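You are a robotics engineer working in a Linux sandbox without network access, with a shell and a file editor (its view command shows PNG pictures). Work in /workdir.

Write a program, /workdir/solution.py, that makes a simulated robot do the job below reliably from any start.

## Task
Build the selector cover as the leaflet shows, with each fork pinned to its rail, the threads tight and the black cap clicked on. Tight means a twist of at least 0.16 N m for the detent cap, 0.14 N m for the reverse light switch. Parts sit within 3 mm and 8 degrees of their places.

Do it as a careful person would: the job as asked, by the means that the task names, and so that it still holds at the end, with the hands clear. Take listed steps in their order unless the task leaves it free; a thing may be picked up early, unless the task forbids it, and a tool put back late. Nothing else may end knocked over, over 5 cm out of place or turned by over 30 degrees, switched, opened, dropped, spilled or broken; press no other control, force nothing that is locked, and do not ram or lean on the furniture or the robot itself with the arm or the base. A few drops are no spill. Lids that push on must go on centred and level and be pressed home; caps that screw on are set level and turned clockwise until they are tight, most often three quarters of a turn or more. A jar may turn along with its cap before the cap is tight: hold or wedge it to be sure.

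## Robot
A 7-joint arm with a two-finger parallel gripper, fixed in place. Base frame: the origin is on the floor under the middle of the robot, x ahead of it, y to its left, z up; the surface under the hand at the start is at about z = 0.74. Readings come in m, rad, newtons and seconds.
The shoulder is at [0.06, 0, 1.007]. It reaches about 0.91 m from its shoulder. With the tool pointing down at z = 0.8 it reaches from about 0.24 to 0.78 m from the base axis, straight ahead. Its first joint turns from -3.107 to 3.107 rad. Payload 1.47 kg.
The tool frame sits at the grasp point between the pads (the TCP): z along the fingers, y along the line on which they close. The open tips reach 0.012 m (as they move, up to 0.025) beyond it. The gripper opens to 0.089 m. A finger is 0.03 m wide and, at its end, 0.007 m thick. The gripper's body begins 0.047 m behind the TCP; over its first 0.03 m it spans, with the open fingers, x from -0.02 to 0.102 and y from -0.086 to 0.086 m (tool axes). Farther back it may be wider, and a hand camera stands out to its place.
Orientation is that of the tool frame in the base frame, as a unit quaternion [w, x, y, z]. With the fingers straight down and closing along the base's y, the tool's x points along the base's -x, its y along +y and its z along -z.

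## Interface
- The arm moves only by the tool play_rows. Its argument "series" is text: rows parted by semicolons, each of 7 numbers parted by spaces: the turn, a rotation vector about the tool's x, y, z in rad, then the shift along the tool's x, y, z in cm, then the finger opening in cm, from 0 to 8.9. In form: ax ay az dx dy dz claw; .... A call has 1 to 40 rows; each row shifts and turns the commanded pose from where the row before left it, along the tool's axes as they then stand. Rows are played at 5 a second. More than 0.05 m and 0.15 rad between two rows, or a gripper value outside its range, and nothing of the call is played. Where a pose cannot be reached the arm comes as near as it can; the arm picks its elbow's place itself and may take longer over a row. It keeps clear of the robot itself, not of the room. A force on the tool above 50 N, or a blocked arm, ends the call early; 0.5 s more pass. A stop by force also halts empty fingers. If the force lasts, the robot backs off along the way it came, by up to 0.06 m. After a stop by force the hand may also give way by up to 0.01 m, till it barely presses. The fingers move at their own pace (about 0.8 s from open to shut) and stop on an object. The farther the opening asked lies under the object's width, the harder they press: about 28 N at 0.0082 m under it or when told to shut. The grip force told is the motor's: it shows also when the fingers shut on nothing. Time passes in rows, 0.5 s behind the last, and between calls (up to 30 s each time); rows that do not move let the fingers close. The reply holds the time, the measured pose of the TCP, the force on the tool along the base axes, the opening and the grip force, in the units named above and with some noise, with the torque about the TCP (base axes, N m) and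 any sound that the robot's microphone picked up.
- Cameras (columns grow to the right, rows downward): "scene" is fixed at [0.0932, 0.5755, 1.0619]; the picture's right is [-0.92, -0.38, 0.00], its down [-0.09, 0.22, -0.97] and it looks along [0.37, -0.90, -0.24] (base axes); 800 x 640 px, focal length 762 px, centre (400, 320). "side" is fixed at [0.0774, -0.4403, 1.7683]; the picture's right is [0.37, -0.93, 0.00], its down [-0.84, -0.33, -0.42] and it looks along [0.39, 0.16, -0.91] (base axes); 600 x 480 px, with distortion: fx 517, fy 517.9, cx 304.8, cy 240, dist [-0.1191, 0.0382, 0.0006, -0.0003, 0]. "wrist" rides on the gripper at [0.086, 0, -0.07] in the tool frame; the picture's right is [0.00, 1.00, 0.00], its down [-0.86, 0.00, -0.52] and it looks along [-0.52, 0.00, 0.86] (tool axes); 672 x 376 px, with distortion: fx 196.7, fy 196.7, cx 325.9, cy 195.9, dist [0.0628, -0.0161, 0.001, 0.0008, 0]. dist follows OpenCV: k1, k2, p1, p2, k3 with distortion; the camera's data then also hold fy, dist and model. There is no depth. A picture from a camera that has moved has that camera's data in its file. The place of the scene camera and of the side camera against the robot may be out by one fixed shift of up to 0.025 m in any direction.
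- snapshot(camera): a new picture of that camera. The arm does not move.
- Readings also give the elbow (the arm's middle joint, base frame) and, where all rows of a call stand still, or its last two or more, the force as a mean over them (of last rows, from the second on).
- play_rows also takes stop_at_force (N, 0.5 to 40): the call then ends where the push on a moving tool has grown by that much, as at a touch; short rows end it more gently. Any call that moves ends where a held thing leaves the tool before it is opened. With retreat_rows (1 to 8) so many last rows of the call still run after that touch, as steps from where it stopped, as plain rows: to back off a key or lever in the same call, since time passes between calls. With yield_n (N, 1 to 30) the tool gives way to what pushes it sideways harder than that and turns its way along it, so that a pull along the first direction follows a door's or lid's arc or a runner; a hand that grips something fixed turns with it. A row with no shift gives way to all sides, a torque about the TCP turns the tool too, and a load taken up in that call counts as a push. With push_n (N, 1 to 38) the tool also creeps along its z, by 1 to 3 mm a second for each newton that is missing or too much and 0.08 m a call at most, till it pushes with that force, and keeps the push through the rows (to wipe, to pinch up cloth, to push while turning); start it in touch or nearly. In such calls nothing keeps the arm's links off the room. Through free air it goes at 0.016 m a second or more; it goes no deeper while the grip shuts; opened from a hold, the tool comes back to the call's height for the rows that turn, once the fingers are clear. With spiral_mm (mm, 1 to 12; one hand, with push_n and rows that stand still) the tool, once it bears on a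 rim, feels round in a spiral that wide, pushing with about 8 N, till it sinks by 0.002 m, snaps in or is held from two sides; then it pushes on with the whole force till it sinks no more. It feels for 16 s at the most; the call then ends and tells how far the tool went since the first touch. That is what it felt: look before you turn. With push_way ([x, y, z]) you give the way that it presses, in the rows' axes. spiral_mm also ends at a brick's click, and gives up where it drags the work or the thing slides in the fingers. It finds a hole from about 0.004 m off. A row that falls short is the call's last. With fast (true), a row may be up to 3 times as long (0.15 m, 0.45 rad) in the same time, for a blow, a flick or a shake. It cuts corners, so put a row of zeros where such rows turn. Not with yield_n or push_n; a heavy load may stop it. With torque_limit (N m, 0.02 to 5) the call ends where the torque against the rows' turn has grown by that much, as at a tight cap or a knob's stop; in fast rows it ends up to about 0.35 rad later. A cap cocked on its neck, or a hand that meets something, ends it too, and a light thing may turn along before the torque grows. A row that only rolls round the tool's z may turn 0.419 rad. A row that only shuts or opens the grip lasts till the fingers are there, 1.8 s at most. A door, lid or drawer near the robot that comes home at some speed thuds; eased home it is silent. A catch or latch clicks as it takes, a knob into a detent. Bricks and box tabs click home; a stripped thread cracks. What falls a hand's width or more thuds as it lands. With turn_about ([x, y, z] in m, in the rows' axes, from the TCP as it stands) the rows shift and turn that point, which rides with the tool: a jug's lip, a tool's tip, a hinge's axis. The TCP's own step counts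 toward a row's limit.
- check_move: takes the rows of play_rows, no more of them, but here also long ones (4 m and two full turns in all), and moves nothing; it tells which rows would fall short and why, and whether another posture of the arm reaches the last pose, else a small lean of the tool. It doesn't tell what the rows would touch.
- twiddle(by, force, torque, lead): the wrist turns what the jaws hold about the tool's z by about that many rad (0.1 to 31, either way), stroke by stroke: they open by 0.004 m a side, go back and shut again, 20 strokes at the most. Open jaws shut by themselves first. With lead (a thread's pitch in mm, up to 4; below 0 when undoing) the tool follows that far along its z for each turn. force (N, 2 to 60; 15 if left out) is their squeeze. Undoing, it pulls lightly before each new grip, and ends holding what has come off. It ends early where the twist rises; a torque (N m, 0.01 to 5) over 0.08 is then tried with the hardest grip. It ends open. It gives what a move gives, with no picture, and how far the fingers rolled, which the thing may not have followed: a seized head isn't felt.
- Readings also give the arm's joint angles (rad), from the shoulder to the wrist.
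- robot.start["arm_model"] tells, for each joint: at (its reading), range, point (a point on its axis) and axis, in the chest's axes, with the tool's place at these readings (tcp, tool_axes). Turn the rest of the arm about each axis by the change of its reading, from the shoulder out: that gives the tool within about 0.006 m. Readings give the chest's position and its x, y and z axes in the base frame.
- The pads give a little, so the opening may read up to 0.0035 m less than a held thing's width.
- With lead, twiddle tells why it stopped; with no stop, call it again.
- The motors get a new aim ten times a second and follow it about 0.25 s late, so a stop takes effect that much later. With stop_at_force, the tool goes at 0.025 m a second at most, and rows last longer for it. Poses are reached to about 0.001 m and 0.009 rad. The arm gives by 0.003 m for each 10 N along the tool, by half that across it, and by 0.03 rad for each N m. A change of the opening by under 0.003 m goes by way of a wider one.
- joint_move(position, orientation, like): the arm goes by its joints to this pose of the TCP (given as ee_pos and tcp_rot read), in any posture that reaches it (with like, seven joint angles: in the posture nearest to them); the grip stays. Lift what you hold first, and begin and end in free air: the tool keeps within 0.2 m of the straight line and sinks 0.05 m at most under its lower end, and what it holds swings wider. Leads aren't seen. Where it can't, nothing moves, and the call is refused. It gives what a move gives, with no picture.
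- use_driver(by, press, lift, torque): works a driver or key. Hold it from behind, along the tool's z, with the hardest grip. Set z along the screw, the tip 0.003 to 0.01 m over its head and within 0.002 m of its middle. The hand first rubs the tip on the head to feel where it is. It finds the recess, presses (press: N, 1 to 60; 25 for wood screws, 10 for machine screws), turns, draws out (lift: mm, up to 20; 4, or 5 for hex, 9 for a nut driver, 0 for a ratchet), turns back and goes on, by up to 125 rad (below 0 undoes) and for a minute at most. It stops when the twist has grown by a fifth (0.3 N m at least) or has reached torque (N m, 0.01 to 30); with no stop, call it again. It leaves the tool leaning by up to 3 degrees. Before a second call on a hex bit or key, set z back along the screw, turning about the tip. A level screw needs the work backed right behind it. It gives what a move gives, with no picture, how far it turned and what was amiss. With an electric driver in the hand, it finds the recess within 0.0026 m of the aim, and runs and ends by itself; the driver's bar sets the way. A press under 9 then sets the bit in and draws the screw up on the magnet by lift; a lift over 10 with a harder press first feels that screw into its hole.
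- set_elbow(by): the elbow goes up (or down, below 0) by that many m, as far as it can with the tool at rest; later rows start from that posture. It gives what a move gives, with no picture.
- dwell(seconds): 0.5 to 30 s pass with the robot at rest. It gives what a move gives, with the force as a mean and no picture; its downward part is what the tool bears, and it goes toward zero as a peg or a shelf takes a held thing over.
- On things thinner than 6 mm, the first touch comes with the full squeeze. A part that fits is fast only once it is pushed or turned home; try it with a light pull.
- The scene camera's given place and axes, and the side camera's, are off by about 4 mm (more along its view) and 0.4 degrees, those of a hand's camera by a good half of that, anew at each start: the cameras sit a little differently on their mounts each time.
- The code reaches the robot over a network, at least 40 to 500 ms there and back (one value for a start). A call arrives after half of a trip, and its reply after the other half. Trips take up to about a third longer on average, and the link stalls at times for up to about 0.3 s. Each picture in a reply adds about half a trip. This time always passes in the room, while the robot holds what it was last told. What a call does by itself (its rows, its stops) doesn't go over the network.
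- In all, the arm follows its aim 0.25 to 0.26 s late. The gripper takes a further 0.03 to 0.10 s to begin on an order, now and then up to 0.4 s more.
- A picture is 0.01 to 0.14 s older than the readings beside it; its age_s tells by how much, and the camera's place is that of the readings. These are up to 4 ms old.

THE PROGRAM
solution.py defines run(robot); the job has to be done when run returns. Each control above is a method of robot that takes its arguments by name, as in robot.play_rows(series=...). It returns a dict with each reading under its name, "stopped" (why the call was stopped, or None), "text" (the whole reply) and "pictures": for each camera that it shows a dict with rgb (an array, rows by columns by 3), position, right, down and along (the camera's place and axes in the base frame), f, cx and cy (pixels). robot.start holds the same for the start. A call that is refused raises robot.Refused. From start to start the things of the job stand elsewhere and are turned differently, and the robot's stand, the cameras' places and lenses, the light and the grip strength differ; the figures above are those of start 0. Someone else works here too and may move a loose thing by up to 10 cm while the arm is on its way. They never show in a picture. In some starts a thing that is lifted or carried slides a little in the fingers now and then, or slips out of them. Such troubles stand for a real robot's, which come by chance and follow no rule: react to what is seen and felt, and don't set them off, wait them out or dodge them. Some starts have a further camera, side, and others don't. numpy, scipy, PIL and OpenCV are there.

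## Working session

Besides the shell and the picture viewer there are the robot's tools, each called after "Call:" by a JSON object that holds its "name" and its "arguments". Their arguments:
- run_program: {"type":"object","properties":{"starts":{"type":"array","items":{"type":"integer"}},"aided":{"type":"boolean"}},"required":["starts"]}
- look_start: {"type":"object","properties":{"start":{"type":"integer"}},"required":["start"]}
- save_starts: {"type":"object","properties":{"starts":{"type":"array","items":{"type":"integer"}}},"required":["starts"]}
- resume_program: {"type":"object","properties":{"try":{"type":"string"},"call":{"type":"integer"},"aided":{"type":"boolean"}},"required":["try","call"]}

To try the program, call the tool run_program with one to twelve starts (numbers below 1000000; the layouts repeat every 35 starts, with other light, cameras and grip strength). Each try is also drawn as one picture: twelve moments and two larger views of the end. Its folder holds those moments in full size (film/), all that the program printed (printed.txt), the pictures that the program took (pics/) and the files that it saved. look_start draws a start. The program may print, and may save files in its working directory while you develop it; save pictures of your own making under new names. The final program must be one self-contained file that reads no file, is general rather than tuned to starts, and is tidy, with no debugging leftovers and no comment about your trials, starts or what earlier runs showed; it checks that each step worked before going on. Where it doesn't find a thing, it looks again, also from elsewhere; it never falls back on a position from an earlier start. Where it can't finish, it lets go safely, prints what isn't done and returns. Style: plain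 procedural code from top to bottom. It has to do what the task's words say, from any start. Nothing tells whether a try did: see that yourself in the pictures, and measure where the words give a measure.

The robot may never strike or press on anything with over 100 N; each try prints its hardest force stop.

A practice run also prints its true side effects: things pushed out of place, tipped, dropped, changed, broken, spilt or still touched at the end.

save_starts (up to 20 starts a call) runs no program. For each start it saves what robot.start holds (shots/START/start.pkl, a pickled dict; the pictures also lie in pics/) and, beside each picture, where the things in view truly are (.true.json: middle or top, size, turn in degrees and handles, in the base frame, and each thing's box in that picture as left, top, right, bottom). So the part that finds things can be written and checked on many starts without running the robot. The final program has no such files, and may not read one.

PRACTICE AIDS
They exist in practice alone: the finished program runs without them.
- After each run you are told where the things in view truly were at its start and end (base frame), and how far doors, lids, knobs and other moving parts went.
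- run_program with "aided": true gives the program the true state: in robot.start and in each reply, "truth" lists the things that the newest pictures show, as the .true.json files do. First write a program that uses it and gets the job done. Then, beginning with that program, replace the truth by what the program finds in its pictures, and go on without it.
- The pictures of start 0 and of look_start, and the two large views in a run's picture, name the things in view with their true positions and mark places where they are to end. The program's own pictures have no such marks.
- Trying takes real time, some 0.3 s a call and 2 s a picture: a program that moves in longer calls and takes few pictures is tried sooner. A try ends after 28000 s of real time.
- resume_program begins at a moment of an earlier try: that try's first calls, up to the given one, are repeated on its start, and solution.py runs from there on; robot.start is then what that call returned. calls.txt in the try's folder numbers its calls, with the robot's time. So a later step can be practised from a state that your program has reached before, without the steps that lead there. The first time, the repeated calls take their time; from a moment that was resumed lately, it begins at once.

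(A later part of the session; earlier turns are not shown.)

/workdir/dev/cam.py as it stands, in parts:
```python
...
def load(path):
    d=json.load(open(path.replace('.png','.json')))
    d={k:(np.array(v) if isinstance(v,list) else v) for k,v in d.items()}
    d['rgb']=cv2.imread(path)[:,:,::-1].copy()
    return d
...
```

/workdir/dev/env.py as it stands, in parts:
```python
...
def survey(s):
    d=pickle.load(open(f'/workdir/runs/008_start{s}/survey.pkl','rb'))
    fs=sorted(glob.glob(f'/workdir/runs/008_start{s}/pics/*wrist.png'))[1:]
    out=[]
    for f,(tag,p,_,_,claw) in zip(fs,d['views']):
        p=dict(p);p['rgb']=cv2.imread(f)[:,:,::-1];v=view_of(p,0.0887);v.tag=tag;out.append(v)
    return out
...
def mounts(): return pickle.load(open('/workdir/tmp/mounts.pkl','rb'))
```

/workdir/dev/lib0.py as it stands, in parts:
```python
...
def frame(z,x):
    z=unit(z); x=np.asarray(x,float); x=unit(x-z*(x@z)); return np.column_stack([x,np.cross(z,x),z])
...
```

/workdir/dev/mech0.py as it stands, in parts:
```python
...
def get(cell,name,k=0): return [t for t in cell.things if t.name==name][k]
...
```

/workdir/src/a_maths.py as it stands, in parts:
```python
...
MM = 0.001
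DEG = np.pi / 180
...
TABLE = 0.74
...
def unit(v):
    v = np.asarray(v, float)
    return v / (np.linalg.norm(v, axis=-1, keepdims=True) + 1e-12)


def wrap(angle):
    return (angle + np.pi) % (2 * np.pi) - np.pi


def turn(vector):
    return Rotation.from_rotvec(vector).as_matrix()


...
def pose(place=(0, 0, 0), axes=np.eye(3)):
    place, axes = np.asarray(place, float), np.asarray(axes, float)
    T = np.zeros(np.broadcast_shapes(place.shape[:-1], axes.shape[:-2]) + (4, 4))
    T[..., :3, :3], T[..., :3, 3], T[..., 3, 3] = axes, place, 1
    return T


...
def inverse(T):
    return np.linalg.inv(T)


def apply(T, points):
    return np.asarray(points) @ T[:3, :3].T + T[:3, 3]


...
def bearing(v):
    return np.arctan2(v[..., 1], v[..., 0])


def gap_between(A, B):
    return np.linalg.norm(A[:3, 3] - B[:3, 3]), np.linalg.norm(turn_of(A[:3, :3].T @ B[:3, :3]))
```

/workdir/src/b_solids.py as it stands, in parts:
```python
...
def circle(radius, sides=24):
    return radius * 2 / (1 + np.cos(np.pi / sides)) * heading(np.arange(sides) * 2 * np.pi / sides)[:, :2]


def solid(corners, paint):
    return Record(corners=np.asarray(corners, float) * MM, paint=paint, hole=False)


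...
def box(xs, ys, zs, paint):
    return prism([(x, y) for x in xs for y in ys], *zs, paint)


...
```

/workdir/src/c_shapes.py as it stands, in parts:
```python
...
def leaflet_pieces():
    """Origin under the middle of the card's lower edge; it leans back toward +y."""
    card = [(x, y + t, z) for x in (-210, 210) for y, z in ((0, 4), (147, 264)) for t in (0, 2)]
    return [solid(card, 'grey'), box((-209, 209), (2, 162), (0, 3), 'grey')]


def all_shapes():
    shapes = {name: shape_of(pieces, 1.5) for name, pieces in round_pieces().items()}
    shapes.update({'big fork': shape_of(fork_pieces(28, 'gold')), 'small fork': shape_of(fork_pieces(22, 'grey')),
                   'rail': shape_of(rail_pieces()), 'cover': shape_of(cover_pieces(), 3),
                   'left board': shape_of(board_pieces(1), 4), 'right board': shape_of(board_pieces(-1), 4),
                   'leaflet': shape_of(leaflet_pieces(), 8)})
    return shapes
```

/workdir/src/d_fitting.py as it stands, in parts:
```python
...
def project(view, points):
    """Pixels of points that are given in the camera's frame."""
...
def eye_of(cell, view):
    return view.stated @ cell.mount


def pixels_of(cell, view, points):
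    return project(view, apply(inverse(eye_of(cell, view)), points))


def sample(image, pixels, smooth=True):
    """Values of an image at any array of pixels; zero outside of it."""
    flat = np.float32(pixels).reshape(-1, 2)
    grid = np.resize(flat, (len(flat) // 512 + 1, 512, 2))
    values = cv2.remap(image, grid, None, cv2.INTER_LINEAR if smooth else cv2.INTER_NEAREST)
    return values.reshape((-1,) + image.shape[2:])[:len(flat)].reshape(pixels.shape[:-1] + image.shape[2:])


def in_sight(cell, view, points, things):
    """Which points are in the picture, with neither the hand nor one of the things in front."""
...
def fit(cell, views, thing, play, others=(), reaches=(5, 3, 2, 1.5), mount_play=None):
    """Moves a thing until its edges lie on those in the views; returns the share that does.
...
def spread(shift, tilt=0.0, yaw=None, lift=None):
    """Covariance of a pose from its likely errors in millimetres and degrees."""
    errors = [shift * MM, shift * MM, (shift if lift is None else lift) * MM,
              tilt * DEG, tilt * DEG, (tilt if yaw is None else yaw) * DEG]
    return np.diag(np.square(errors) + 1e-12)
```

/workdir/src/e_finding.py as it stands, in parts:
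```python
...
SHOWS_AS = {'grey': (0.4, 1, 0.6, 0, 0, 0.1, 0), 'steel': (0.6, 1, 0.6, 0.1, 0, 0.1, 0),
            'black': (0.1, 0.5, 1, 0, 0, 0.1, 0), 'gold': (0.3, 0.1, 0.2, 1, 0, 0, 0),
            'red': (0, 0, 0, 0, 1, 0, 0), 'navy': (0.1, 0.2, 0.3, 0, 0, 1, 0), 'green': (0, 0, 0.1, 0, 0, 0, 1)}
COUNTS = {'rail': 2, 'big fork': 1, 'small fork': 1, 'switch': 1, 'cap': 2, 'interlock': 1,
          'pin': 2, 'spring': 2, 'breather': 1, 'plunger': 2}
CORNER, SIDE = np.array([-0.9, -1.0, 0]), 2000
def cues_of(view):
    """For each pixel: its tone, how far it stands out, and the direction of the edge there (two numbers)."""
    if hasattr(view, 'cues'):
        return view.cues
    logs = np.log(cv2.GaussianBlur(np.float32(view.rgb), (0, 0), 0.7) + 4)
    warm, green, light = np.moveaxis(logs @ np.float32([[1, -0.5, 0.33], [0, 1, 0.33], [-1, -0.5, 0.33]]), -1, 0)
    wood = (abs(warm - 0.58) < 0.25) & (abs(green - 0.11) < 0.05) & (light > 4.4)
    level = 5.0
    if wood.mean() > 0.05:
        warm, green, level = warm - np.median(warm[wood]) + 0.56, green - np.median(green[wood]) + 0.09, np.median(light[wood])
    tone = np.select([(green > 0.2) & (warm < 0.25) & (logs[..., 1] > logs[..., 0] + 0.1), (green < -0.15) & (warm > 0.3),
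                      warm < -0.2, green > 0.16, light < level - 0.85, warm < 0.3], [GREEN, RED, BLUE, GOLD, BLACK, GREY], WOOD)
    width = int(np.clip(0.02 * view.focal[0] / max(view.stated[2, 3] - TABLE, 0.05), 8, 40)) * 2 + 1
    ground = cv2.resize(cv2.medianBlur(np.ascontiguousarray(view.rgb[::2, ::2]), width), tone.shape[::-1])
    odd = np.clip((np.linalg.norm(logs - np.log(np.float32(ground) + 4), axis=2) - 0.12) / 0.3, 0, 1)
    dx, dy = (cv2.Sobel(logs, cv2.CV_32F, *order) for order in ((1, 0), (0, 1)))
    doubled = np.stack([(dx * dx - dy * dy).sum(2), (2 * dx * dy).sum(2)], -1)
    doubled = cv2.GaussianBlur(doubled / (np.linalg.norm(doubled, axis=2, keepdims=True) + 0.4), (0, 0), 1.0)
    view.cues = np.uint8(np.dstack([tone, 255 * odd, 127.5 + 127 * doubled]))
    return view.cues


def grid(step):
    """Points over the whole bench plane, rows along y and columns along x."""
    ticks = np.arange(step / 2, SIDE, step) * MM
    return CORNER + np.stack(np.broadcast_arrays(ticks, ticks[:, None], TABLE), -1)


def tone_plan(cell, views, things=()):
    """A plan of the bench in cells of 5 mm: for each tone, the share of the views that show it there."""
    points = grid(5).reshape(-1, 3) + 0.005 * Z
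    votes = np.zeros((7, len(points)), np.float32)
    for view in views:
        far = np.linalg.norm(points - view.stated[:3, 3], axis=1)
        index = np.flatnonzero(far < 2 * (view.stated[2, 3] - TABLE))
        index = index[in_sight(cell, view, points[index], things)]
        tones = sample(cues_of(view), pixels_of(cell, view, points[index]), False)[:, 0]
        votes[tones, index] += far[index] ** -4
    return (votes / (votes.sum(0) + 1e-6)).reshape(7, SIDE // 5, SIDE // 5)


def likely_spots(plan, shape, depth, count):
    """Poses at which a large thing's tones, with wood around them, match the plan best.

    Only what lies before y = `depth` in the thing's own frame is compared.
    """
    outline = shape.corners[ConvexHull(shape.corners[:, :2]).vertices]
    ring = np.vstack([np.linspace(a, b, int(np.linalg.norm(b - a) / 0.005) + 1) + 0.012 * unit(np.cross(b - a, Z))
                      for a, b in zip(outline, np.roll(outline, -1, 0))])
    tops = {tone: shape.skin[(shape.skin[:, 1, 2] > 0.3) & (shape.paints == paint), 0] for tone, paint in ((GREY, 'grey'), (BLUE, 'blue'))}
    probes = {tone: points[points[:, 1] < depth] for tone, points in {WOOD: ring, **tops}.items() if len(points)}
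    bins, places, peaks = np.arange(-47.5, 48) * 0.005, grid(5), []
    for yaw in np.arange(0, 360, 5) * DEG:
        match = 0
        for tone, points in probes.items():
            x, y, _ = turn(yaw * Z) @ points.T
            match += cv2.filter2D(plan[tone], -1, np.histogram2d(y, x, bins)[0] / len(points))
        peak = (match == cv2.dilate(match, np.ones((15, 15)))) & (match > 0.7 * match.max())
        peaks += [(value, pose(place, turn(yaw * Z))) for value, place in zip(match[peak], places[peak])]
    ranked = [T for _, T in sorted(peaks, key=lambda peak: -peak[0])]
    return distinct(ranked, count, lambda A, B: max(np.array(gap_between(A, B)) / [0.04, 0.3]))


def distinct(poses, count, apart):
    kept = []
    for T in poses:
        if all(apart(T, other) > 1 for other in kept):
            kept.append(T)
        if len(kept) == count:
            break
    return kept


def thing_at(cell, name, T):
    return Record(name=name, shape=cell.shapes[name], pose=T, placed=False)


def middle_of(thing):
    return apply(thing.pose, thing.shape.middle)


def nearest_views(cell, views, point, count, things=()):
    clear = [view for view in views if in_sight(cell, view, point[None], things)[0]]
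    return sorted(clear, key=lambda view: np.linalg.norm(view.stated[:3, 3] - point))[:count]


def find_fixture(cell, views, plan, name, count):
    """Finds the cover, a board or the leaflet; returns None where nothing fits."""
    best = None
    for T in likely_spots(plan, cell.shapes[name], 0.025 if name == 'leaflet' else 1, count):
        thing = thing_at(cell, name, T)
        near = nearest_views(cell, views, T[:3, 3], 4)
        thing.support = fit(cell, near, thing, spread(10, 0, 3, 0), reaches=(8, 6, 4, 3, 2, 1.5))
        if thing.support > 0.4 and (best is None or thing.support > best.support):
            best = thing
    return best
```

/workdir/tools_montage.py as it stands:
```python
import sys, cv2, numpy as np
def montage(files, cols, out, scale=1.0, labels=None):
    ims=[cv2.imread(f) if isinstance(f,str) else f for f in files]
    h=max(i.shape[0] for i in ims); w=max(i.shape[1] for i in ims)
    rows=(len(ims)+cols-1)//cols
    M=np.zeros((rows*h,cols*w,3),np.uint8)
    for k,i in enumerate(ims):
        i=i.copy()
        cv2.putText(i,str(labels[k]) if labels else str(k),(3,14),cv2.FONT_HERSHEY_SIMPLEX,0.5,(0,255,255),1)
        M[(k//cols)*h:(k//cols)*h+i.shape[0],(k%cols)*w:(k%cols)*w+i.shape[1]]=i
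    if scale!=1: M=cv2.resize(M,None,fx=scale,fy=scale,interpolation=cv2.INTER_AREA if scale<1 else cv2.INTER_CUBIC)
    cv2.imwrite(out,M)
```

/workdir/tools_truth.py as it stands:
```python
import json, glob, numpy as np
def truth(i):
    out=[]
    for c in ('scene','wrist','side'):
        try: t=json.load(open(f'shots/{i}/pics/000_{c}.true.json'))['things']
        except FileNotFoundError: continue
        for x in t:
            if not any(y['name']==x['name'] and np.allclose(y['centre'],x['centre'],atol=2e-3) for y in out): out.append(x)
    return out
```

View /workdir/tmp/a.png

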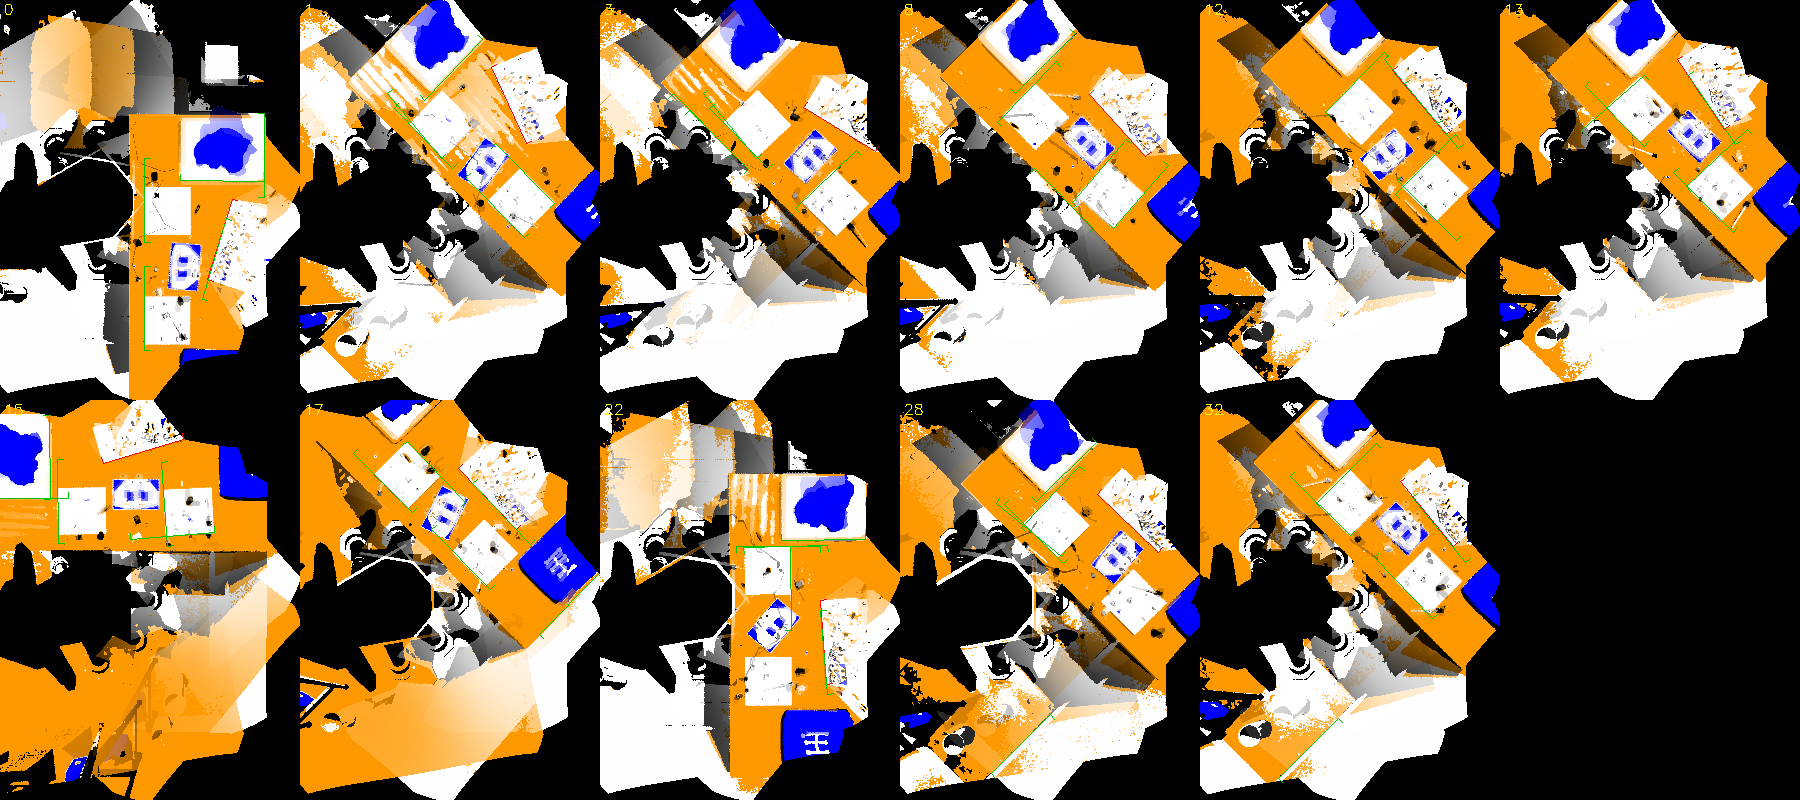

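```bash
cd /workdir; python - <<'E'
p='/workdir/src/e_finding.py';s=open(p).read()
s=s.replace("light < level - 0.85, warm < 0.3]","light < level - 0.85, warm < 0.22]")
s=s.replace("""    ranked = [T for _, T in sorted(peaks, key=lambda peak: -peak[0])]
    return distinct(ranked, count, lambda A, B: max(np.array(gap_between(A, B)) / [0.04, 0.3]))
""","""    return distinct(peaks, count, 0.04, 0.3)
""").replace("peaks += [(value, pose(","peaks += [(value / len(probes), pose(")
a=s.index('def distinct');b=s.index('def thing_at')
s=s[:a]+'''def distinct(rated, count, shift, angle):
    """The best of pairs of merit and pose, no two of them alike."""
    kept = []
    for merit, T in sorted(rated, key=lambda pair: -pair[0]):
        if all(max(np.array(gap_between(T, other)) / [shift, angle]) > 1 for _, other in kept):
            kept.append((merit, T))
        if len(kept) == count:
            break
    return kept


'''+s[b:]
a=s.index('def find_fixture')
s=s[:a]+'''def find_fixture(cell, views, plan, name, count):
    """Finds the cover, a board or the leaflet; returns None where nothing fits."""
    found = []
    for match, T in likely_spots(plan, cell.shapes[name], 0.025 if name == 'leaflet' else 1, count):
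        thing = thing_at(cell, name, T)
        support = fit(cell, nearest_views(cell, views, T[:3, 3], 4), thing, spread(10, 0, 3, 0), reaches=(8, 6, 4, 3, 2, 1.5))
        thing.merit = support * match
        if thing.merit > 0.3:
            found.append(thing)
    return max(found, key=lambda thing: thing.merit, default=None)


def best_views(cell, views, points, things, count=4):
    """For each view, the points of which it is one of the nearest clear views."""
    far = np.array([np.linalg.norm(points - view.stated[:3, 3], axis=1) for view in views], np.float32)
    for view, row in zip(views, far):
        near = row < 0.5
        near[near] = in_sight(cell, view, points[near], things)
        row[~near] = np.inf
    return np.isfinite(far) & (far <= np.sort(far, 0)[:count][-1])


def odd_places(cell, views, places, things):
    """Those of the places on the bench where something stands out in all views."""
    odd = np.zeros(len(places), bool)
    for height in (0.006, 0.016, 0.028):
        points = places + height * Z
        chosen = best_views(cell, views, points, things)
        plain = np.zeros(len(places))
        for view, index in zip(views, chosen):
            plain[index] += sample(cues_of(view), pixels_of(cell, view, points[index]), False)[:, 1] < 90
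        odd |= (chosen.sum(0) > 1) & (plain < 0.3 * chosen.sum(0))
    return places[odd]


def rests_of(name):
    """The ways in which a part may stand, lie or lean, as turns about its x and y."""
    if name == 'rail':
        angles = [(pitch, roll) for pitch in (-6, -1, 5) for roll in (0, 90)]
    elif 'fork' in name:
        angles = [(0, 0), (20, 0), (-20, 0), (0, 20), (0, -20), (-90, 0), (-68, 0), (90, 0), (125, 0), (0, 70), (0, -70), (0, 100), (0, -100)]
    else:
        angles = [(tilt, 0) for tilt in {'interlock': (0, 75, 90), 'pin': (0, 50, 75, 90, 180)}.get(name, (0, 35, 65, 90, 180))]
    return [turn(pitch * DEG * X) @ turn(roll * DEG * Y) for pitch, roll in angles]


def some(count, most):
    return np.random.default_rng(0).permutation(count)[:most]


def tone_match(cell, views, chosen, shape, poses, most):
    """For each pose, how well the pictures show the shape's paints inside its outline."""
    index = some(len(shape.skin), most)
    core = shape.skin[index, 0] - 0.0015 * shape.skin[index, 1]
    table = np.array([SHOWS_AS[paint] for paint in shape.paints[index]], np.float32)
    total = np.zeros(len(poses))
    for view, which in zip(views, chosen):
        if which.any():
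            seen = np.float32(inverse(eye_of(cell, view)) @ poses[which])
            cues = sample(cues_of(view), project(view, np.float32(core) @ seen[:, :3, :3].transpose(0, 2, 1) + seen[:, None, :3, 3]), False)
            total[which] += np.mean(table[np.arange(len(index)), cues[..., 0]] * (cues[..., 1] / 340 + 0.25), 1)
    return total / np.maximum(chosen.sum(0), 1)


def edge_match(cell, views, chosen, shape, poses):
    """For each pose, how well the shape's edges run along edges in the pictures."""
    index = some(len(shape.edges), 500 if shape.smooth.mean() > 0.3 else 200)
    place, stretch, *faces = shape.edges[index].transpose(1, 0, 2)
    total, weight = np.zeros((2, len(poses)))
    for view, which in zip(views, chosen):
        if which.any():
            seen = inverse(eye_of(cell, view)) @ poses[which]
            one, other = (inverse(seen)[:, :3, 3] @ normal.T > np.sum(place * normal, 1) for normal in faces)
            k, e = np.nonzero(np.where(shape.smooth[index], one != other, one | other))
            here, ahead = (project(view, np.einsum('nij,nj->ni', seen[k, :3, :3], p[e]) + seen[k, :3, 3]) for p in (place, place + stretch))
            (u, v), cues = unit(ahead - here).T, sample(cues_of(view), here, False) / 127.5 - 1
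            free = sample(view.free, here, False)
            total[which] += np.bincount(k, free * (cues[:, 2] * (v * v - u * u) - cues[:, 3] * 2 * u * v), len(seen))
            weight[which] += np.bincount(k, free, len(seen))
    return total / (weight + 5)


def likely_poses(cell, views, name, places, things):
    """Tries a part's rests, turned every way, on the given places; returns the best with their merit."""
    shape, chosen = cell.shapes[name], best_views(cell, views, places + 0.008 * Z, things)
    paint, spot = {'rail': ('black', (0, -12, 0)), 'pin': ('red', (0, 0, 29)), 'switch': ('green', (0, 0, 27))}.get(
        name, (shape.paints[0], (0, 0, 12) if 'fork' in name else shape.middle / MM))
    spot, rated = np.array(spot) * MM, []
    ball = Record(skin=np.stack([0.003 * np.vstack([np.eye(3), -np.eye(3)]), np.zeros((6, 3))], 1), paints=np.array([paint] * 6))
    for rest in rests_of(name):
        corners = (shape.corners - spot) @ rest.T
        middles = places - corners[:, 2].min() * Z
        match = tone_match(cell, views, chosen, ball, pose(middles), 6)
        best = np.argsort(-match)[:min(250, np.sum(match > max(0.2, 0.6 * match.max())))]
        round_ = shape.smooth.mean() > 0.3 and abs(rest[2, 2]) > 0.999 and name != 'rail'
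        count = 1 if round_ else int(np.clip(2 * np.pi * abs(corners[:, :2]).max() / 0.007, 16, 100))
        axes = turn(np.outer(np.arange(count) * 2 * np.pi / count, Z)) @ rest
        poses = pose(middles[best, None] - axes @ spot, axes).reshape(-1, 4, 4)
        seen = np.repeat(chosen[:, best], count, 1)
        tones = tone_match(cell, views, seen, shape, poses, 16)
        top = np.argsort(-tones)[:400]
        merit = tones[top] * edge_match(cell, views, seen[:, top], shape, poses[top])
        rated += distinct([(merit[k], poses[top[k]]) for k in np.argsort(-merit)[:40]], 3, 0.012, 1.0)
    return rated


def weigh(cell, views, thing, others, play):
    """Fits a part to its nearest views and rates it; `merit` is about 0.4 to 0.7 where it is right."""
    near = nearest_views(cell, views, middle_of(thing), 4, others)
    support = fit(cell, near, thing, play, others, reaches=(4, 3, 2, 1.5))
    tones = tone_match(cell, near, np.ones((len(near), 1), bool), thing.shape, thing.pose[None], 80)[0]
    thing.merit = support * np.sqrt(tones) * (len(near) > 1)
    return thing.merit


def find_part(cell, views, name, places, others):
    """The best fit of a part on the given places, or None."""
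    found = []
    for _, T in distinct(likely_poses(cell, views, name, places, others), 6, 0.01, 0.3) if len(places) else ():
        thing = thing_at(cell, name, T)
        if weigh(cell, views, thing, others, spread(3, 12)) > 0.25:
            found.append(thing)
    return max(found, key=lambda thing: thing.merit, default=None)
E
cat > dev/t1.py <<'E'
exec(open('/workdir/dev/env.py').read())
M=mounts();S=all_shapes();out={}
for s in M:
    cell=Record(mount=np.eye(4),shapes=S);V=survey(s);H=V[:6];t0=time.time()
    plan=tone_plan(cell,H);r=[]
    F=[find_fixture(cell,H,plan,n,k) for n,k in(('cover',4),('leaflet',4),('left board',8),('right board',8))]
    f=lambda t:'none' if t is None else '%.2f (%s %.0f)'%(t.merit,(inverse(M[s][1])@t.pose)[:2,3].round(3),wrap(bearing(t.pose[:3,0])-bearing(M[s][1][:3,0]))/DEG)
    print(s,' | '.join(map(f,F)),'%.1f'%(time.time()-t0))
    cell.mount=M[s][0]
    for t in F: fit(cell,nearest_views(cell,V,t.pose[:3,3],6),t,spread(3,0,1,0))
    out[s]={t.name:t.pose for t in F if t}
pickle.dump(out,open('/workdir/tmp/fix.pkl','wb'))
E
python dev/t1.py
```

```text
  File "<stdin>", line 21
    s=s[:a]+'''def find_fixture(cell, views, plan, name, count):
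            ^
SyntaxError: unterminated triple-quoted string literal (detected at line 143)
Traceback (most recent call last):
  File "/workdir/dev/t1.py", line 8, in <module>
    print(s,' | '.join(map(f,F)),'%.1f'%(time.time()-t0))
            ~~~~~~~~~~^^^^^^^^^^
  File "/workdir/dev/t1.py", line 7, in <lambda>
    f=lambda t:'none' if t is None else '%.2f (%s %.0f)'%(t.merit,(inverse(M[s][1])@t.pose)[:2,3].round(3),wrap(bearing(t.pose[:3,0])-bearing(M[s][1][:3,0]))/DEG)
                                                          ^^^^^^^
AttributeError: 'types.SimpleNamespace' object has no attribute 'merit'
```

```bash
cd /workdir; python - <<'E'
p='/workdir/src/e_finding.py';s=open(p).read()
s=s.replace("light < level - 0.85, warm < 0.3]","light < level - 0.85, warm < 0.22]")
s=s.replace("""    ranked = [T for _, T in sorted(peaks, key=lambda peak: -peak[0])]
    return distinct(ranked, count, lambda A, B: max(np.array(gap_between(A, B)) / [0.04, 0.3]))
""","""    return distinct(peaks, count, 0.04, 0.3)
""").replace("peaks += [(value, pose(","peaks += [(value / len(probes), pose(")
a=s.index('def distinct');b=s.index('def thing_at')
s=s[:a]+'''def distinct(rated, count, shift, angle):
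    """The best of pairs of merit and pose, no two of them alike."""
    kept = []
    for merit, T in sorted(rated, key=lambda pair: -pair[0]):
        if all(max(np.array(gap_between(T, other)) / [shift, angle]) > 1 for _, other in kept):
            kept.append((merit, T))
        if len(kept) == count:
            break
    return kept


'''+s[b:]
open(p,'w').write(s[:s.index('def find_fixture')])
E
cat >> src/e_finding.py <<'E'
def find_fixture(cell, views, plan, name, count):
    """Finds the cover, a board or the leaflet; returns None where nothing fits."""
    found = []
    for match, T in likely_spots(plan, cell.shapes[name], 0.025 if name == 'leaflet' else 1, count):
        thing = thing_at(cell, name, T)
        support = fit(cell, nearest_views(cell, views, T[:3, 3], 4), thing, spread(10, 0, 3, 0), reaches=(8, 6, 4, 3, 2, 1.5))
        thing.merit = support * match
        if thing.merit > 0.3:
            found.append(thing)
    return max(found, key=lambda thing: thing.merit, default=None)


def best_views(cell, views, points, things, count=4):
    """For each view, the points of which it is one of the nearest clear views."""
    far = np.array([np.linalg.norm(points - view.stated[:3, 3], axis=1) for view in views], np.float32)
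    for view, row in zip(views, far):
        near = row < 0.5
        near[near] = in_sight(cell, view, points[near], things)
        row[~near] = np.inf
    return np.isfinite(far) & (far <= np.sort(far, 0)[:count][-1])


def odd_places(cell, views, places, things):
    """Those of the places on the bench where something stands out in all views."""
    odd = np.zeros(len(places), bool)
    for height in (0.006, 0.016, 0.028):
        points = places + height * Z
        chosen = best_views(cell, views, points, things)
        plain = np.zeros(len(places))
        for view, index in zip(views, chosen):
            plain[index] += sample(cues_of(view), pixels_of(cell, view, points[index]), False)[:, 1] < 90
        odd |= (chosen.sum(0) > 1) & (plain < 0.3 * chosen.sum(0))
    return places[odd]


def rests_of(name):
    """The ways in which a part may stand, lie or lean, as turns about its x and y."""
    if name == 'rail':
        angles = [(pitch, roll) for pitch in (-6, -1, 5) for roll in (0, 90)]
    elif 'fork' in name:
        angles = [(0, 0), (20, 0), (-20, 0), (0, 20), (0, -20), (-90, 0), (-68, 0), (90, 0), (125, 0), (0, 70), (0, -70), (0, 100), (0, -100)]
    else:
        angles = [(tilt, 0) for tilt in {'interlock': (0, 75, 90), 'pin': (0, 50, 75, 90, 180)}.get(name, (0, 35, 65, 90, 180))]
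    return [turn(pitch * DEG * X) @ turn(roll * DEG * Y) for pitch, roll in angles]


def some(count, most):
    return np.random.default_rng(0).permutation(count)[:most]


def tone_match(cell, views, chosen, shape, poses, most):
    """For each pose, how well the pictures show the shape's paints inside its outline."""
    index = some(len(shape.skin), most)
    core = shape.skin[index, 0] - 0.0015 * shape.skin[index, 1]
    table = np.array([SHOWS_AS[paint] for paint in shape.paints[index]], np.float32)
    total = np.zeros(len(poses))
    for view, which in zip(views, chosen):
        if which.any():
            seen = np.float32(inverse(eye_of(cell, view)) @ poses[which])
            cues = sample(cues_of(view), project(view, np.float32(core) @ seen[:, :3, :3].transpose(0, 2, 1) + seen[:, None, :3, 3]), False)
            total[which] += np.mean(table[np.arange(len(index)), cues[..., 0]] * (cues[..., 1] / 340 + 0.25), 1)
    return total / np.maximum(chosen.sum(0), 1)


def edge_match(cell, views, chosen, shape, poses):
    """For each pose, how well the shape's edges run along edges in the pictures."""
    index = some(len(shape.edges), 500 if shape.smooth.mean() > 0.3 else 200)
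    place, stretch, *faces = shape.edges[index].transpose(1, 0, 2)
    total, weight = np.zeros((2, len(poses)))
    for view, which in zip(views, chosen):
        if which.any():
            seen = inverse(eye_of(cell, view)) @ poses[which]
            one, other = (inverse(seen)[:, :3, 3] @ normal.T > np.sum(place * normal, 1) for normal in faces)
            k, e = np.nonzero(np.where(shape.smooth[index], one != other, one | other))
            here, ahead = (project(view, np.einsum('nij,nj->ni', seen[k, :3, :3], p[e]) + seen[k, :3, 3]) for p in (place, place + stretch))
            (u, v), cues = unit(ahead - here).T, sample(cues_of(view), here, False) / 127.5 - 1
            free = sample(view.free, here, False)
            total[which] += np.bincount(k, free * (cues[:, 2] * (v * v - u * u) - cues[:, 3] * 2 * u * v), len(seen))
            weight[which] += np.bincount(k, free, len(seen))
    return total / (weight + 5)


def likely_poses(cell, views, name, places, things):
    """Tries a part's rests, turned every way, on the given places; returns the best with their merit."""
    shape, chosen = cell.shapes[name], best_views(cell, views, places + 0.008 * Z, things)
    paint, spot = {'rail': ('black', (0, -12, 0)), 'pin': ('red', (0, 0, 29)), 'switch': ('green', (0, 0, 27))}.get(
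        name, (shape.paints[0], (0, 0, 12) if 'fork' in name else shape.middle / MM))
    spot, rated = np.array(spot) * MM, []
    ball = Record(skin=np.stack([0.003 * np.vstack([np.eye(3), -np.eye(3)]), np.zeros((6, 3))], 1), paints=np.array([paint] * 6))
    for rest in rests_of(name):
        corners = (shape.corners - spot) @ rest.T
        middles = places - corners[:, 2].min() * Z
        match = tone_match(cell, views, chosen, ball, pose(middles), 6)
        best = np.argsort(-match)[:min(250, np.sum(match > max(0.2, 0.6 * match.max())))]
        round_ = shape.smooth.mean() > 0.3 and abs(rest[2, 2]) > 0.999 and name != 'rail'
        count = 1 if round_ else int(np.clip(2 * np.pi * abs(corners[:, :2]).max() / 0.007, 16, 100))
        axes = turn(np.outer(np.arange(count) * 2 * np.pi / count, Z)) @ rest
        poses = pose(middles[best, None] - axes @ spot, axes).reshape(-1, 4, 4)
        seen = np.repeat(chosen[:, best], count, 1)
        tones = tone_match(cell, views, seen, shape, poses, 16)
        top = np.argsort(-tones)[:400]
        merit = tones[top] * edge_match(cell, views, seen[:, top], shape, poses[top])
        rated += distinct([(merit[k], poses[top[k]]) for k in np.argsort(-merit)[:40]], 3, 0.012, 1.0)
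    return rated


def weigh(cell, views, thing, others, play):
    """Fits a part to its nearest views and rates it; `merit` is about 0.4 to 0.7 where it is right."""
    near = nearest_views(cell, views, middle_of(thing), 4, others)
    support = fit(cell, near, thing, play, others, reaches=(4, 3, 2, 1.5))
    tones = tone_match(cell, near, np.ones((len(near), 1), bool), thing.shape, thing.pose[None], 80)[0]
    thing.merit = support * np.sqrt(tones) * (len(near) > 1)
    return thing.merit


def find_part(cell, views, name, places, others):
    """The best fit of a part on the given places, or None."""
    found = []
    for _, T in distinct(likely_poses(cell, views, name, places, others), 6, 0.01, 0.3) if len(places) else ():
        thing = thing_at(cell, name, T)
        if weigh(cell, views, thing, others, spread(3, 12)) > 0.25:
            found.append(thing)
    return max(found, key=lambda thing: thing.merit, default=None)
E
python dev/t1.py
```

```text
0 0.46 ([ 0.001 -0.003] -0) | 0.61 ([-0.151  0.165] -12) | 0.51 ([-0.273 -0.109] 4) | 0.47 ([ 0.272 -0.068] 4) 8.3
1 0.49 ([0.002 0.001] 0) | 0.69 ([0.317 0.076] -119) | 0.56 ([0.045 0.287] -99) | 0.69 ([-0.036 -0.258] -98) 8.3
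3 0.54 ([-0.    -0.002] -0) | 0.65 ([ 0.2   -0.022] -80) | 0.74 ([-0.053  0.304] -94) | 0.74 ([-0.088 -0.248] -93) 9.3
8 0.39 ([-0.     0.002] 1) | 0.68 ([0.043 0.172] -3) | 0.57 ([-0.277 -0.089] -1) | 0.53 ([ 0.264 -0.099] 3) 8.9
12 0.50 ([-0.001 -0.001] 0) | 0.69 ([-0.299 -0.091] 89) | 0.64 ([-0.042 -0.251] 95) | 0.67 ([-0.073  0.281] 94) 8.9
13 0.44 ([-0.001 -0.003] -0) | 0.72 ([-0.126  0.174] -11) | 0.50 ([-0.288 -0.097] -1) | 0.49 ([ 0.274 -0.09 ] -0) 8.9
15 0.47 ([-0.    -0.001] -0) | 0.61 ([0.038 0.213] 16) | 0.64 ([-0.271 -0.083] 1) | 0.56 ([ 0.263 -0.088] 3) 8.7
17 0.45 ([-0.001  0.   ] 0) | 0.56 ([ 0.158 -0.158] -110) | 0.45 ([0.084 0.253] -108) | 0.50 ([-0.087 -0.266] -108) 9.1
22 0.69 ([ 0.004 -0.001] 0) | 0.53 ([ 0.101 -0.245] -135) | 0.72 ([0.195 0.2  ] -140) | 0.55 ([-0.227 -0.162] -140) 7.8
28 0.37 ([ 0.003 -0.   ] 1) | 0.63 ([-0.162 -0.069] 86) | 0.45 ([ 0.075 -0.336] 85) | 0.38 ([0.124 0.209] 85) 7.7
32 0.37 ([-0.002  0.004] 1) | 0.62 ([0.036 0.144] -6) | 0.48 ([-0.277 -0.09 ] 0) | 0.50 ([ 0.275 -0.085] 0) 9.4
```

```bash
cd /workdir; python - <<'E'
p='/workdir/src/c_shapes.py';s=open(p).read()
s=s.replace("""    card = [(x, y + t, z) for x in (-210, 210) for y, z in ((0, 4), (147, 264)) for t in (0, 2)]
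    return [solid(card, 'grey'), box((-209, 209), (2, 162), (0, 3), 'grey')]
""","""    steps = np.linspace((0, 4), (147, 264), 23)
    card = [solid([(x, y + t, z) for x in (-210, 210) for y, z in ends for t in (0, 2)], 'grey') for ends in zip(steps, steps[1:])]
    return card + [box((-209, 209), (2, 162), (0, 3), 'grey')]
""")
open(p,'w').write(s)
p='/workdir/src/e_finding.py';s=open(p).read()
s=s.replace("if thing.merit > 0.3:","if thing.merit > 0.25:")
s=s.replace('''def tone_plan(''','''def heights_of(things):
    """A map in cells of 1 mm of how high the things stand over the bench (mm)."""
    heights = np.zeros((SIDE, SIDE), np.uint16)
    pieces = [(apply(thing.pose, piece.corners) - CORNER - TABLE * Z) / MM for thing in things for piece in thing.shape.solids]
    for corners in sorted(pieces, key=lambda corners: corners[:, 2].max()):
        outline = cv2.convexHull(np.int32(8 * corners[:, :2] - 4))
        cv2.fillConvexPoly(heights, outline, max(1, round(corners[:, 2].max())), shift=3)
    return heights


def height_at(heights, points):
    """The map's height under the points, in the base frame."""
    return TABLE + MM * sample(heights, (points[..., :2] - CORNER[:2]) / MM - 0.5, False)


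def widened(heights, by):
    return cv2.dilate(heights, cv2.getStructuringElement(cv2.MORPH_ELLIPSE, (2 * by + 1, 2 * by + 1)))


def tone_plan(''')
open(p,'w').write(s)
E
cat > dev/t2.py <<'E'
exec(open('/workdir/dev/env.py').read())
NAMES={'big shift fork':'big fork','small shift fork':'small fork','selector rail':'rail','fork pin':'pin','detent plunger':'plunger','detent spring':'spring','interlock plunger':'interlock','detent cap':'cap','reverse light switch':'switch','breather cap':'breather','selector cover':'cover'}
M=mounts();S=all_shapes();FX=pickle.load(open('/workdir/tmp/fix.pkl','rb'))
for s in map(int,sys.argv[1:]):
    cell=Record(mount=M[s][0],shapes=S);V=[v for v in survey(s) if v.tag=='low'];t0=time.time()
    F={n:thing_at(cell,n,T) for n,T in FX[s].items()}
    for v in V: cues_of(v)
    t1=time.time()
    g=grid(2).reshape(-1,3);loc=apply(inverse(F['left board'].pose),g);g=g[(abs(loc[:,0]-0.275)<0.6)&(loc[:,1]>-0.24)&(loc[:,1]<0.35)]
    g=g[height_at(heights_of([F['cover'],F['leaflet']]),g)==TABLE]
    g[:,2]=np.minimum(height_at(heights_of([F['left board'],F['right board']]),g),TABLE+0.01)
    big=[F['cover'],F['leaflet']]
    P=odd_places(cell,V,g,big);t2=time.time();n0=len(P)
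    T=[t for t in truth(s)];found=[];msg=[]
    for name,cnt in COUNTS.items():
        for k in range(cnt):
            t3=time.time();th=find_part(cell,V,name,P,big+found)
            if th is None: msg.append(name+' NONE');continue
            found.append(th);P=P[height_at(widened(heights_of([th]),3),P)==TABLE]
            d,t=min(((np.linalg.norm(middle_of(th)-t['centre']),t) for t in T if NAMES[t['name']]==name),key=lambda x:x[0])
            tilt=np.arccos(th.pose[2,2])/DEG;ok=d<0.003 and (abs(tilt-t['tilt'])<10 or name=='interlock' or (name=='rail' and abs(180-tilt-t['tilt'])<10))
            msg.append('%s %.2f'%(name[:5],th.merit)+('' if ok else ' BAD(%.0fmm %.0f/%d)'%(d*1000,tilt,t['tilt'])))
    print(s,n0,'t %.1f %.1f %.1f'%(t1-t0,t2-t1,time.time()-t2),', '.join(msg),flush=True)
E
(python dev/t2.py 0 1 3 8 12 13 > tmp/o1 2>&1 &  python dev/t2.py 15 17 22 28 32 > tmp/o2 2>&1; wait); cat tmp/o1 tmp/o2
```

```text
0 29444 t 1.0 8.2 38.9 rail 0.32 BAD(1mm 91/1), rail NONE, big f 0.29 BAD(8mm 16/0), small 0.62, switc 0.42, cap 0.65, cap 0.56, inter 0.67, pin 0.69, pin 0.68, sprin 0.65, sprin 0.41 BAD(272mm 65/90), breather NONE, plung 0.35 BAD(388mm 32/0), plung 0.33 BAD(404mm 35/0)
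1 21910 t 0.9 7.1 30.9 rail 0.52 BAD(1mm 89/2), rail 0.29 BAD(19mm 90/2), big f 0.69, small fork NONE, switc 0.45, cap 0.48, cap NONE, inter 0.70, pin 0.72, pin 0.67, sprin 0.67 BAD(1mm 176/0), sprin 0.63, breat 0.63, plung 0.37 BAD(219mm 90/0), plung 0.65
3 22867 t 0.8 6.3 30.5 rail 0.63, rail 0.32 BAD(5mm 91/5), big fork NONE, small 0.58, switc 0.40, cap 0.57, cap 0.28 BAD(3mm 178/0), inter 0.45 BAD(5mm 69/0), pin 0.69, pin 0.69, sprin 0.68, sprin 0.61, breat 0.56, plung 0.35 BAD(331mm 38/0), plung 0.34 BAD(299mm 83/0)
8 24428 t 0.9 6.1 32.7 rail 0.67, rail NONE, big f 0.73, small fork NONE, switc 0.54, cap 0.63, cap 0.62, inter 0.76, pin 0.73, pin 0.70, sprin 0.74, sprin 0.65 BAD(1mm 176/0), breat 0.69, plung 0.36 BAD(143mm 177/0), plung 0.34 BAD(156mm 63/0)
12 23117 t 1.2 5.6 31.2 rail NONE, rail NONE, big f 0.25 BAD(104mm 97/0), small 0.61, switc 0.35, cap 0.29 BAD(110mm 91/0), cap NONE, inter 0.68, pin 0.74, pin 0.67, sprin 0.66 BAD(1mm 178/0), sprin 0.35 BAD(393mm 39/0), breat 0.49 BAD(2mm 91/180), plung 0.66, plung 0.38 BAD(26mm 89/0)
13 24499 t 1.2 6.6 24.3 rail 0.57 BAD(2mm 82/1), rail 0.39 BAD(3mm 6/90), big f 0.55, small 0.36 BAD(5mm 14/0), switc 0.50, cap 0.65, cap 0.62, inter 0.76, pin 0.73, pin 0.49 BAD(3mm 62/50), sprin 0.70, sprin 0.63, breat 0.66, plung 0.35 BAD(345mm 84/0), plung 0.30 BAD(370mm 64/0)
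15 30967 t 1.0 10.3 36.9 rail 0.29 BAD(150mm 84/2), rail 0.43 BAD(15mm 2/2), big fork NONE, small 0.53, switc 0.47, cap 0.51, cap 0.50, interlock NONE, pin 0.60, pin 0.54, sprin 0.45 BAD(1mm 178/0), sprin 0.30 BAD(370mm 64/0), breat 0.29 BAD(608mm 63/35), plung 0.39 BAD(222mm 37/0), plung 0.30 BAD(343mm 34/90)
17 27798 t 1.1 7.8 38.6 rail 0.72, rail 0.36 BAD(7mm 89/6), big f 0.63, small 0.27 BAD(264mm 69/20), switc 0.48, cap 0.33 BAD(4mm 88/91), cap 0.65, inter 0.44 BAD(126mm 102/0), pin 0.71, pin 0.68, sprin 0.59, sprin 0.35 BAD(56mm 38/0), breat 0.55, plung 0.70, plung 0.35 BAD(200mm 63/0)
22 26890 t 0.9 5.4 30.0 rail 0.68, rail 0.25 BAD(8mm 85/5), big f 0.70, small fork NONE, switc 0.46, cap 0.62, cap 0.30 BAD(28mm 63/91), inter 0.73, pin 0.70, pin 0.48 BAD(17mm 53/90), sprin 0.78 BAD(1mm 175/0), sprin 0.59 BAD(0mm 175/0), breat 0.36 BAD(300mm 89/0), plung 0.41 BAD(471mm 8/0), plung 0.34 BAD(550mm 67/0)
28 28468 t 0.8 6.0 33.8 rail 0.41 BAD(1mm 99/1), rail NONE, big fork NONE, small fork NONE, switc 0.36, cap 0.57, cap 0.54, inter 0.46 BAD(4mm 88/51), pin 0.69, pin 0.62, sprin 0.70, sprin 0.37 BAD(209mm 37/0), breather NONE, plung 0.32 BAD(416mm 174/0), plunger NONE
32 23548 t 1.0 6.3 34.1 rail 0.49, rail 0.29 BAD(7mm 7/1), big f 0.36 BAD(6mm 16/0), small 0.64, switc 0.54, cap 0.62, cap 0.60, inter 0.69, pin 0.74, pin 0.66, sprin 0.60 BAD(2mm 177/0), sprin 0.37 BAD(374mm 35/0), breat 0.68, plung 0.67, plung 0.29 BAD(301mm 38/0)
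```

```bash
cd /workdir; cat > dev/t3.py <<'E'
exec(open('/workdir/dev/env.py').read())
M=mounts();S=all_shapes();FX=pickle.load(open('/workdir/tmp/fix.pkl','rb'));ims=[]
for s in map(int,sys.argv[1:]):
    cell=Record(mount=M[s][0],shapes=S);V=[v for v in survey(s) if v.tag=='low'];t0=time.time()
    F={n:thing_at(cell,n,T) for n,T in FX[s].items()}
    g=grid(2).reshape(-1,3);loc=apply(inverse(F['left board'].pose),g);g=g[(abs(loc[:,0]-0.275)<0.6)&(loc[:,1]>-0.24)&(loc[:,1]<0.35)]
    g=g[height_at(heights_of([F['cover'],F['leaflet']]),g)==TABLE]
    g[:,2]=np.minimum(height_at(heights_of([F['left board'],F['right board']]),g),TABLE+0.01)
    P=odd_places(cell,V,g,[F['cover'],F['leaflet']])
    im=np.zeros((400,800,3),np.uint8)
    px=lambda p:((apply(inverse(F['left board'].pose),p)[:,:2]*[1,-1]+[0.325,0.35])/0.0015).astype(int).clip(0,[799,399])
    u=px(g);im[u[:,1],u[:,0]]=40;u=px(P);im[u[:,1],u[:,0]]=255
    for u in px(np.array([t['centre'] for t in truth(s)])): cv2.circle(im,tuple(map(int,u)),10,(0,0,255))
    v=V[len(V)-4];c=cues_of(v);pal=np.uint8([(60,140,200),(150,150,150),(0,0,0),(0,255,255),(0,0,255),(255,0,0),(0,255,0)])
    ims+=[im,np.hstack([pal[c[:,140:540,0]],np.dstack([c[:,140:540,1]]*3)])]
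montage(ims,2,'/workdir/tmp/a.png')
E
python dev/t3.py 0 12 28
```

```text
(no output)
```

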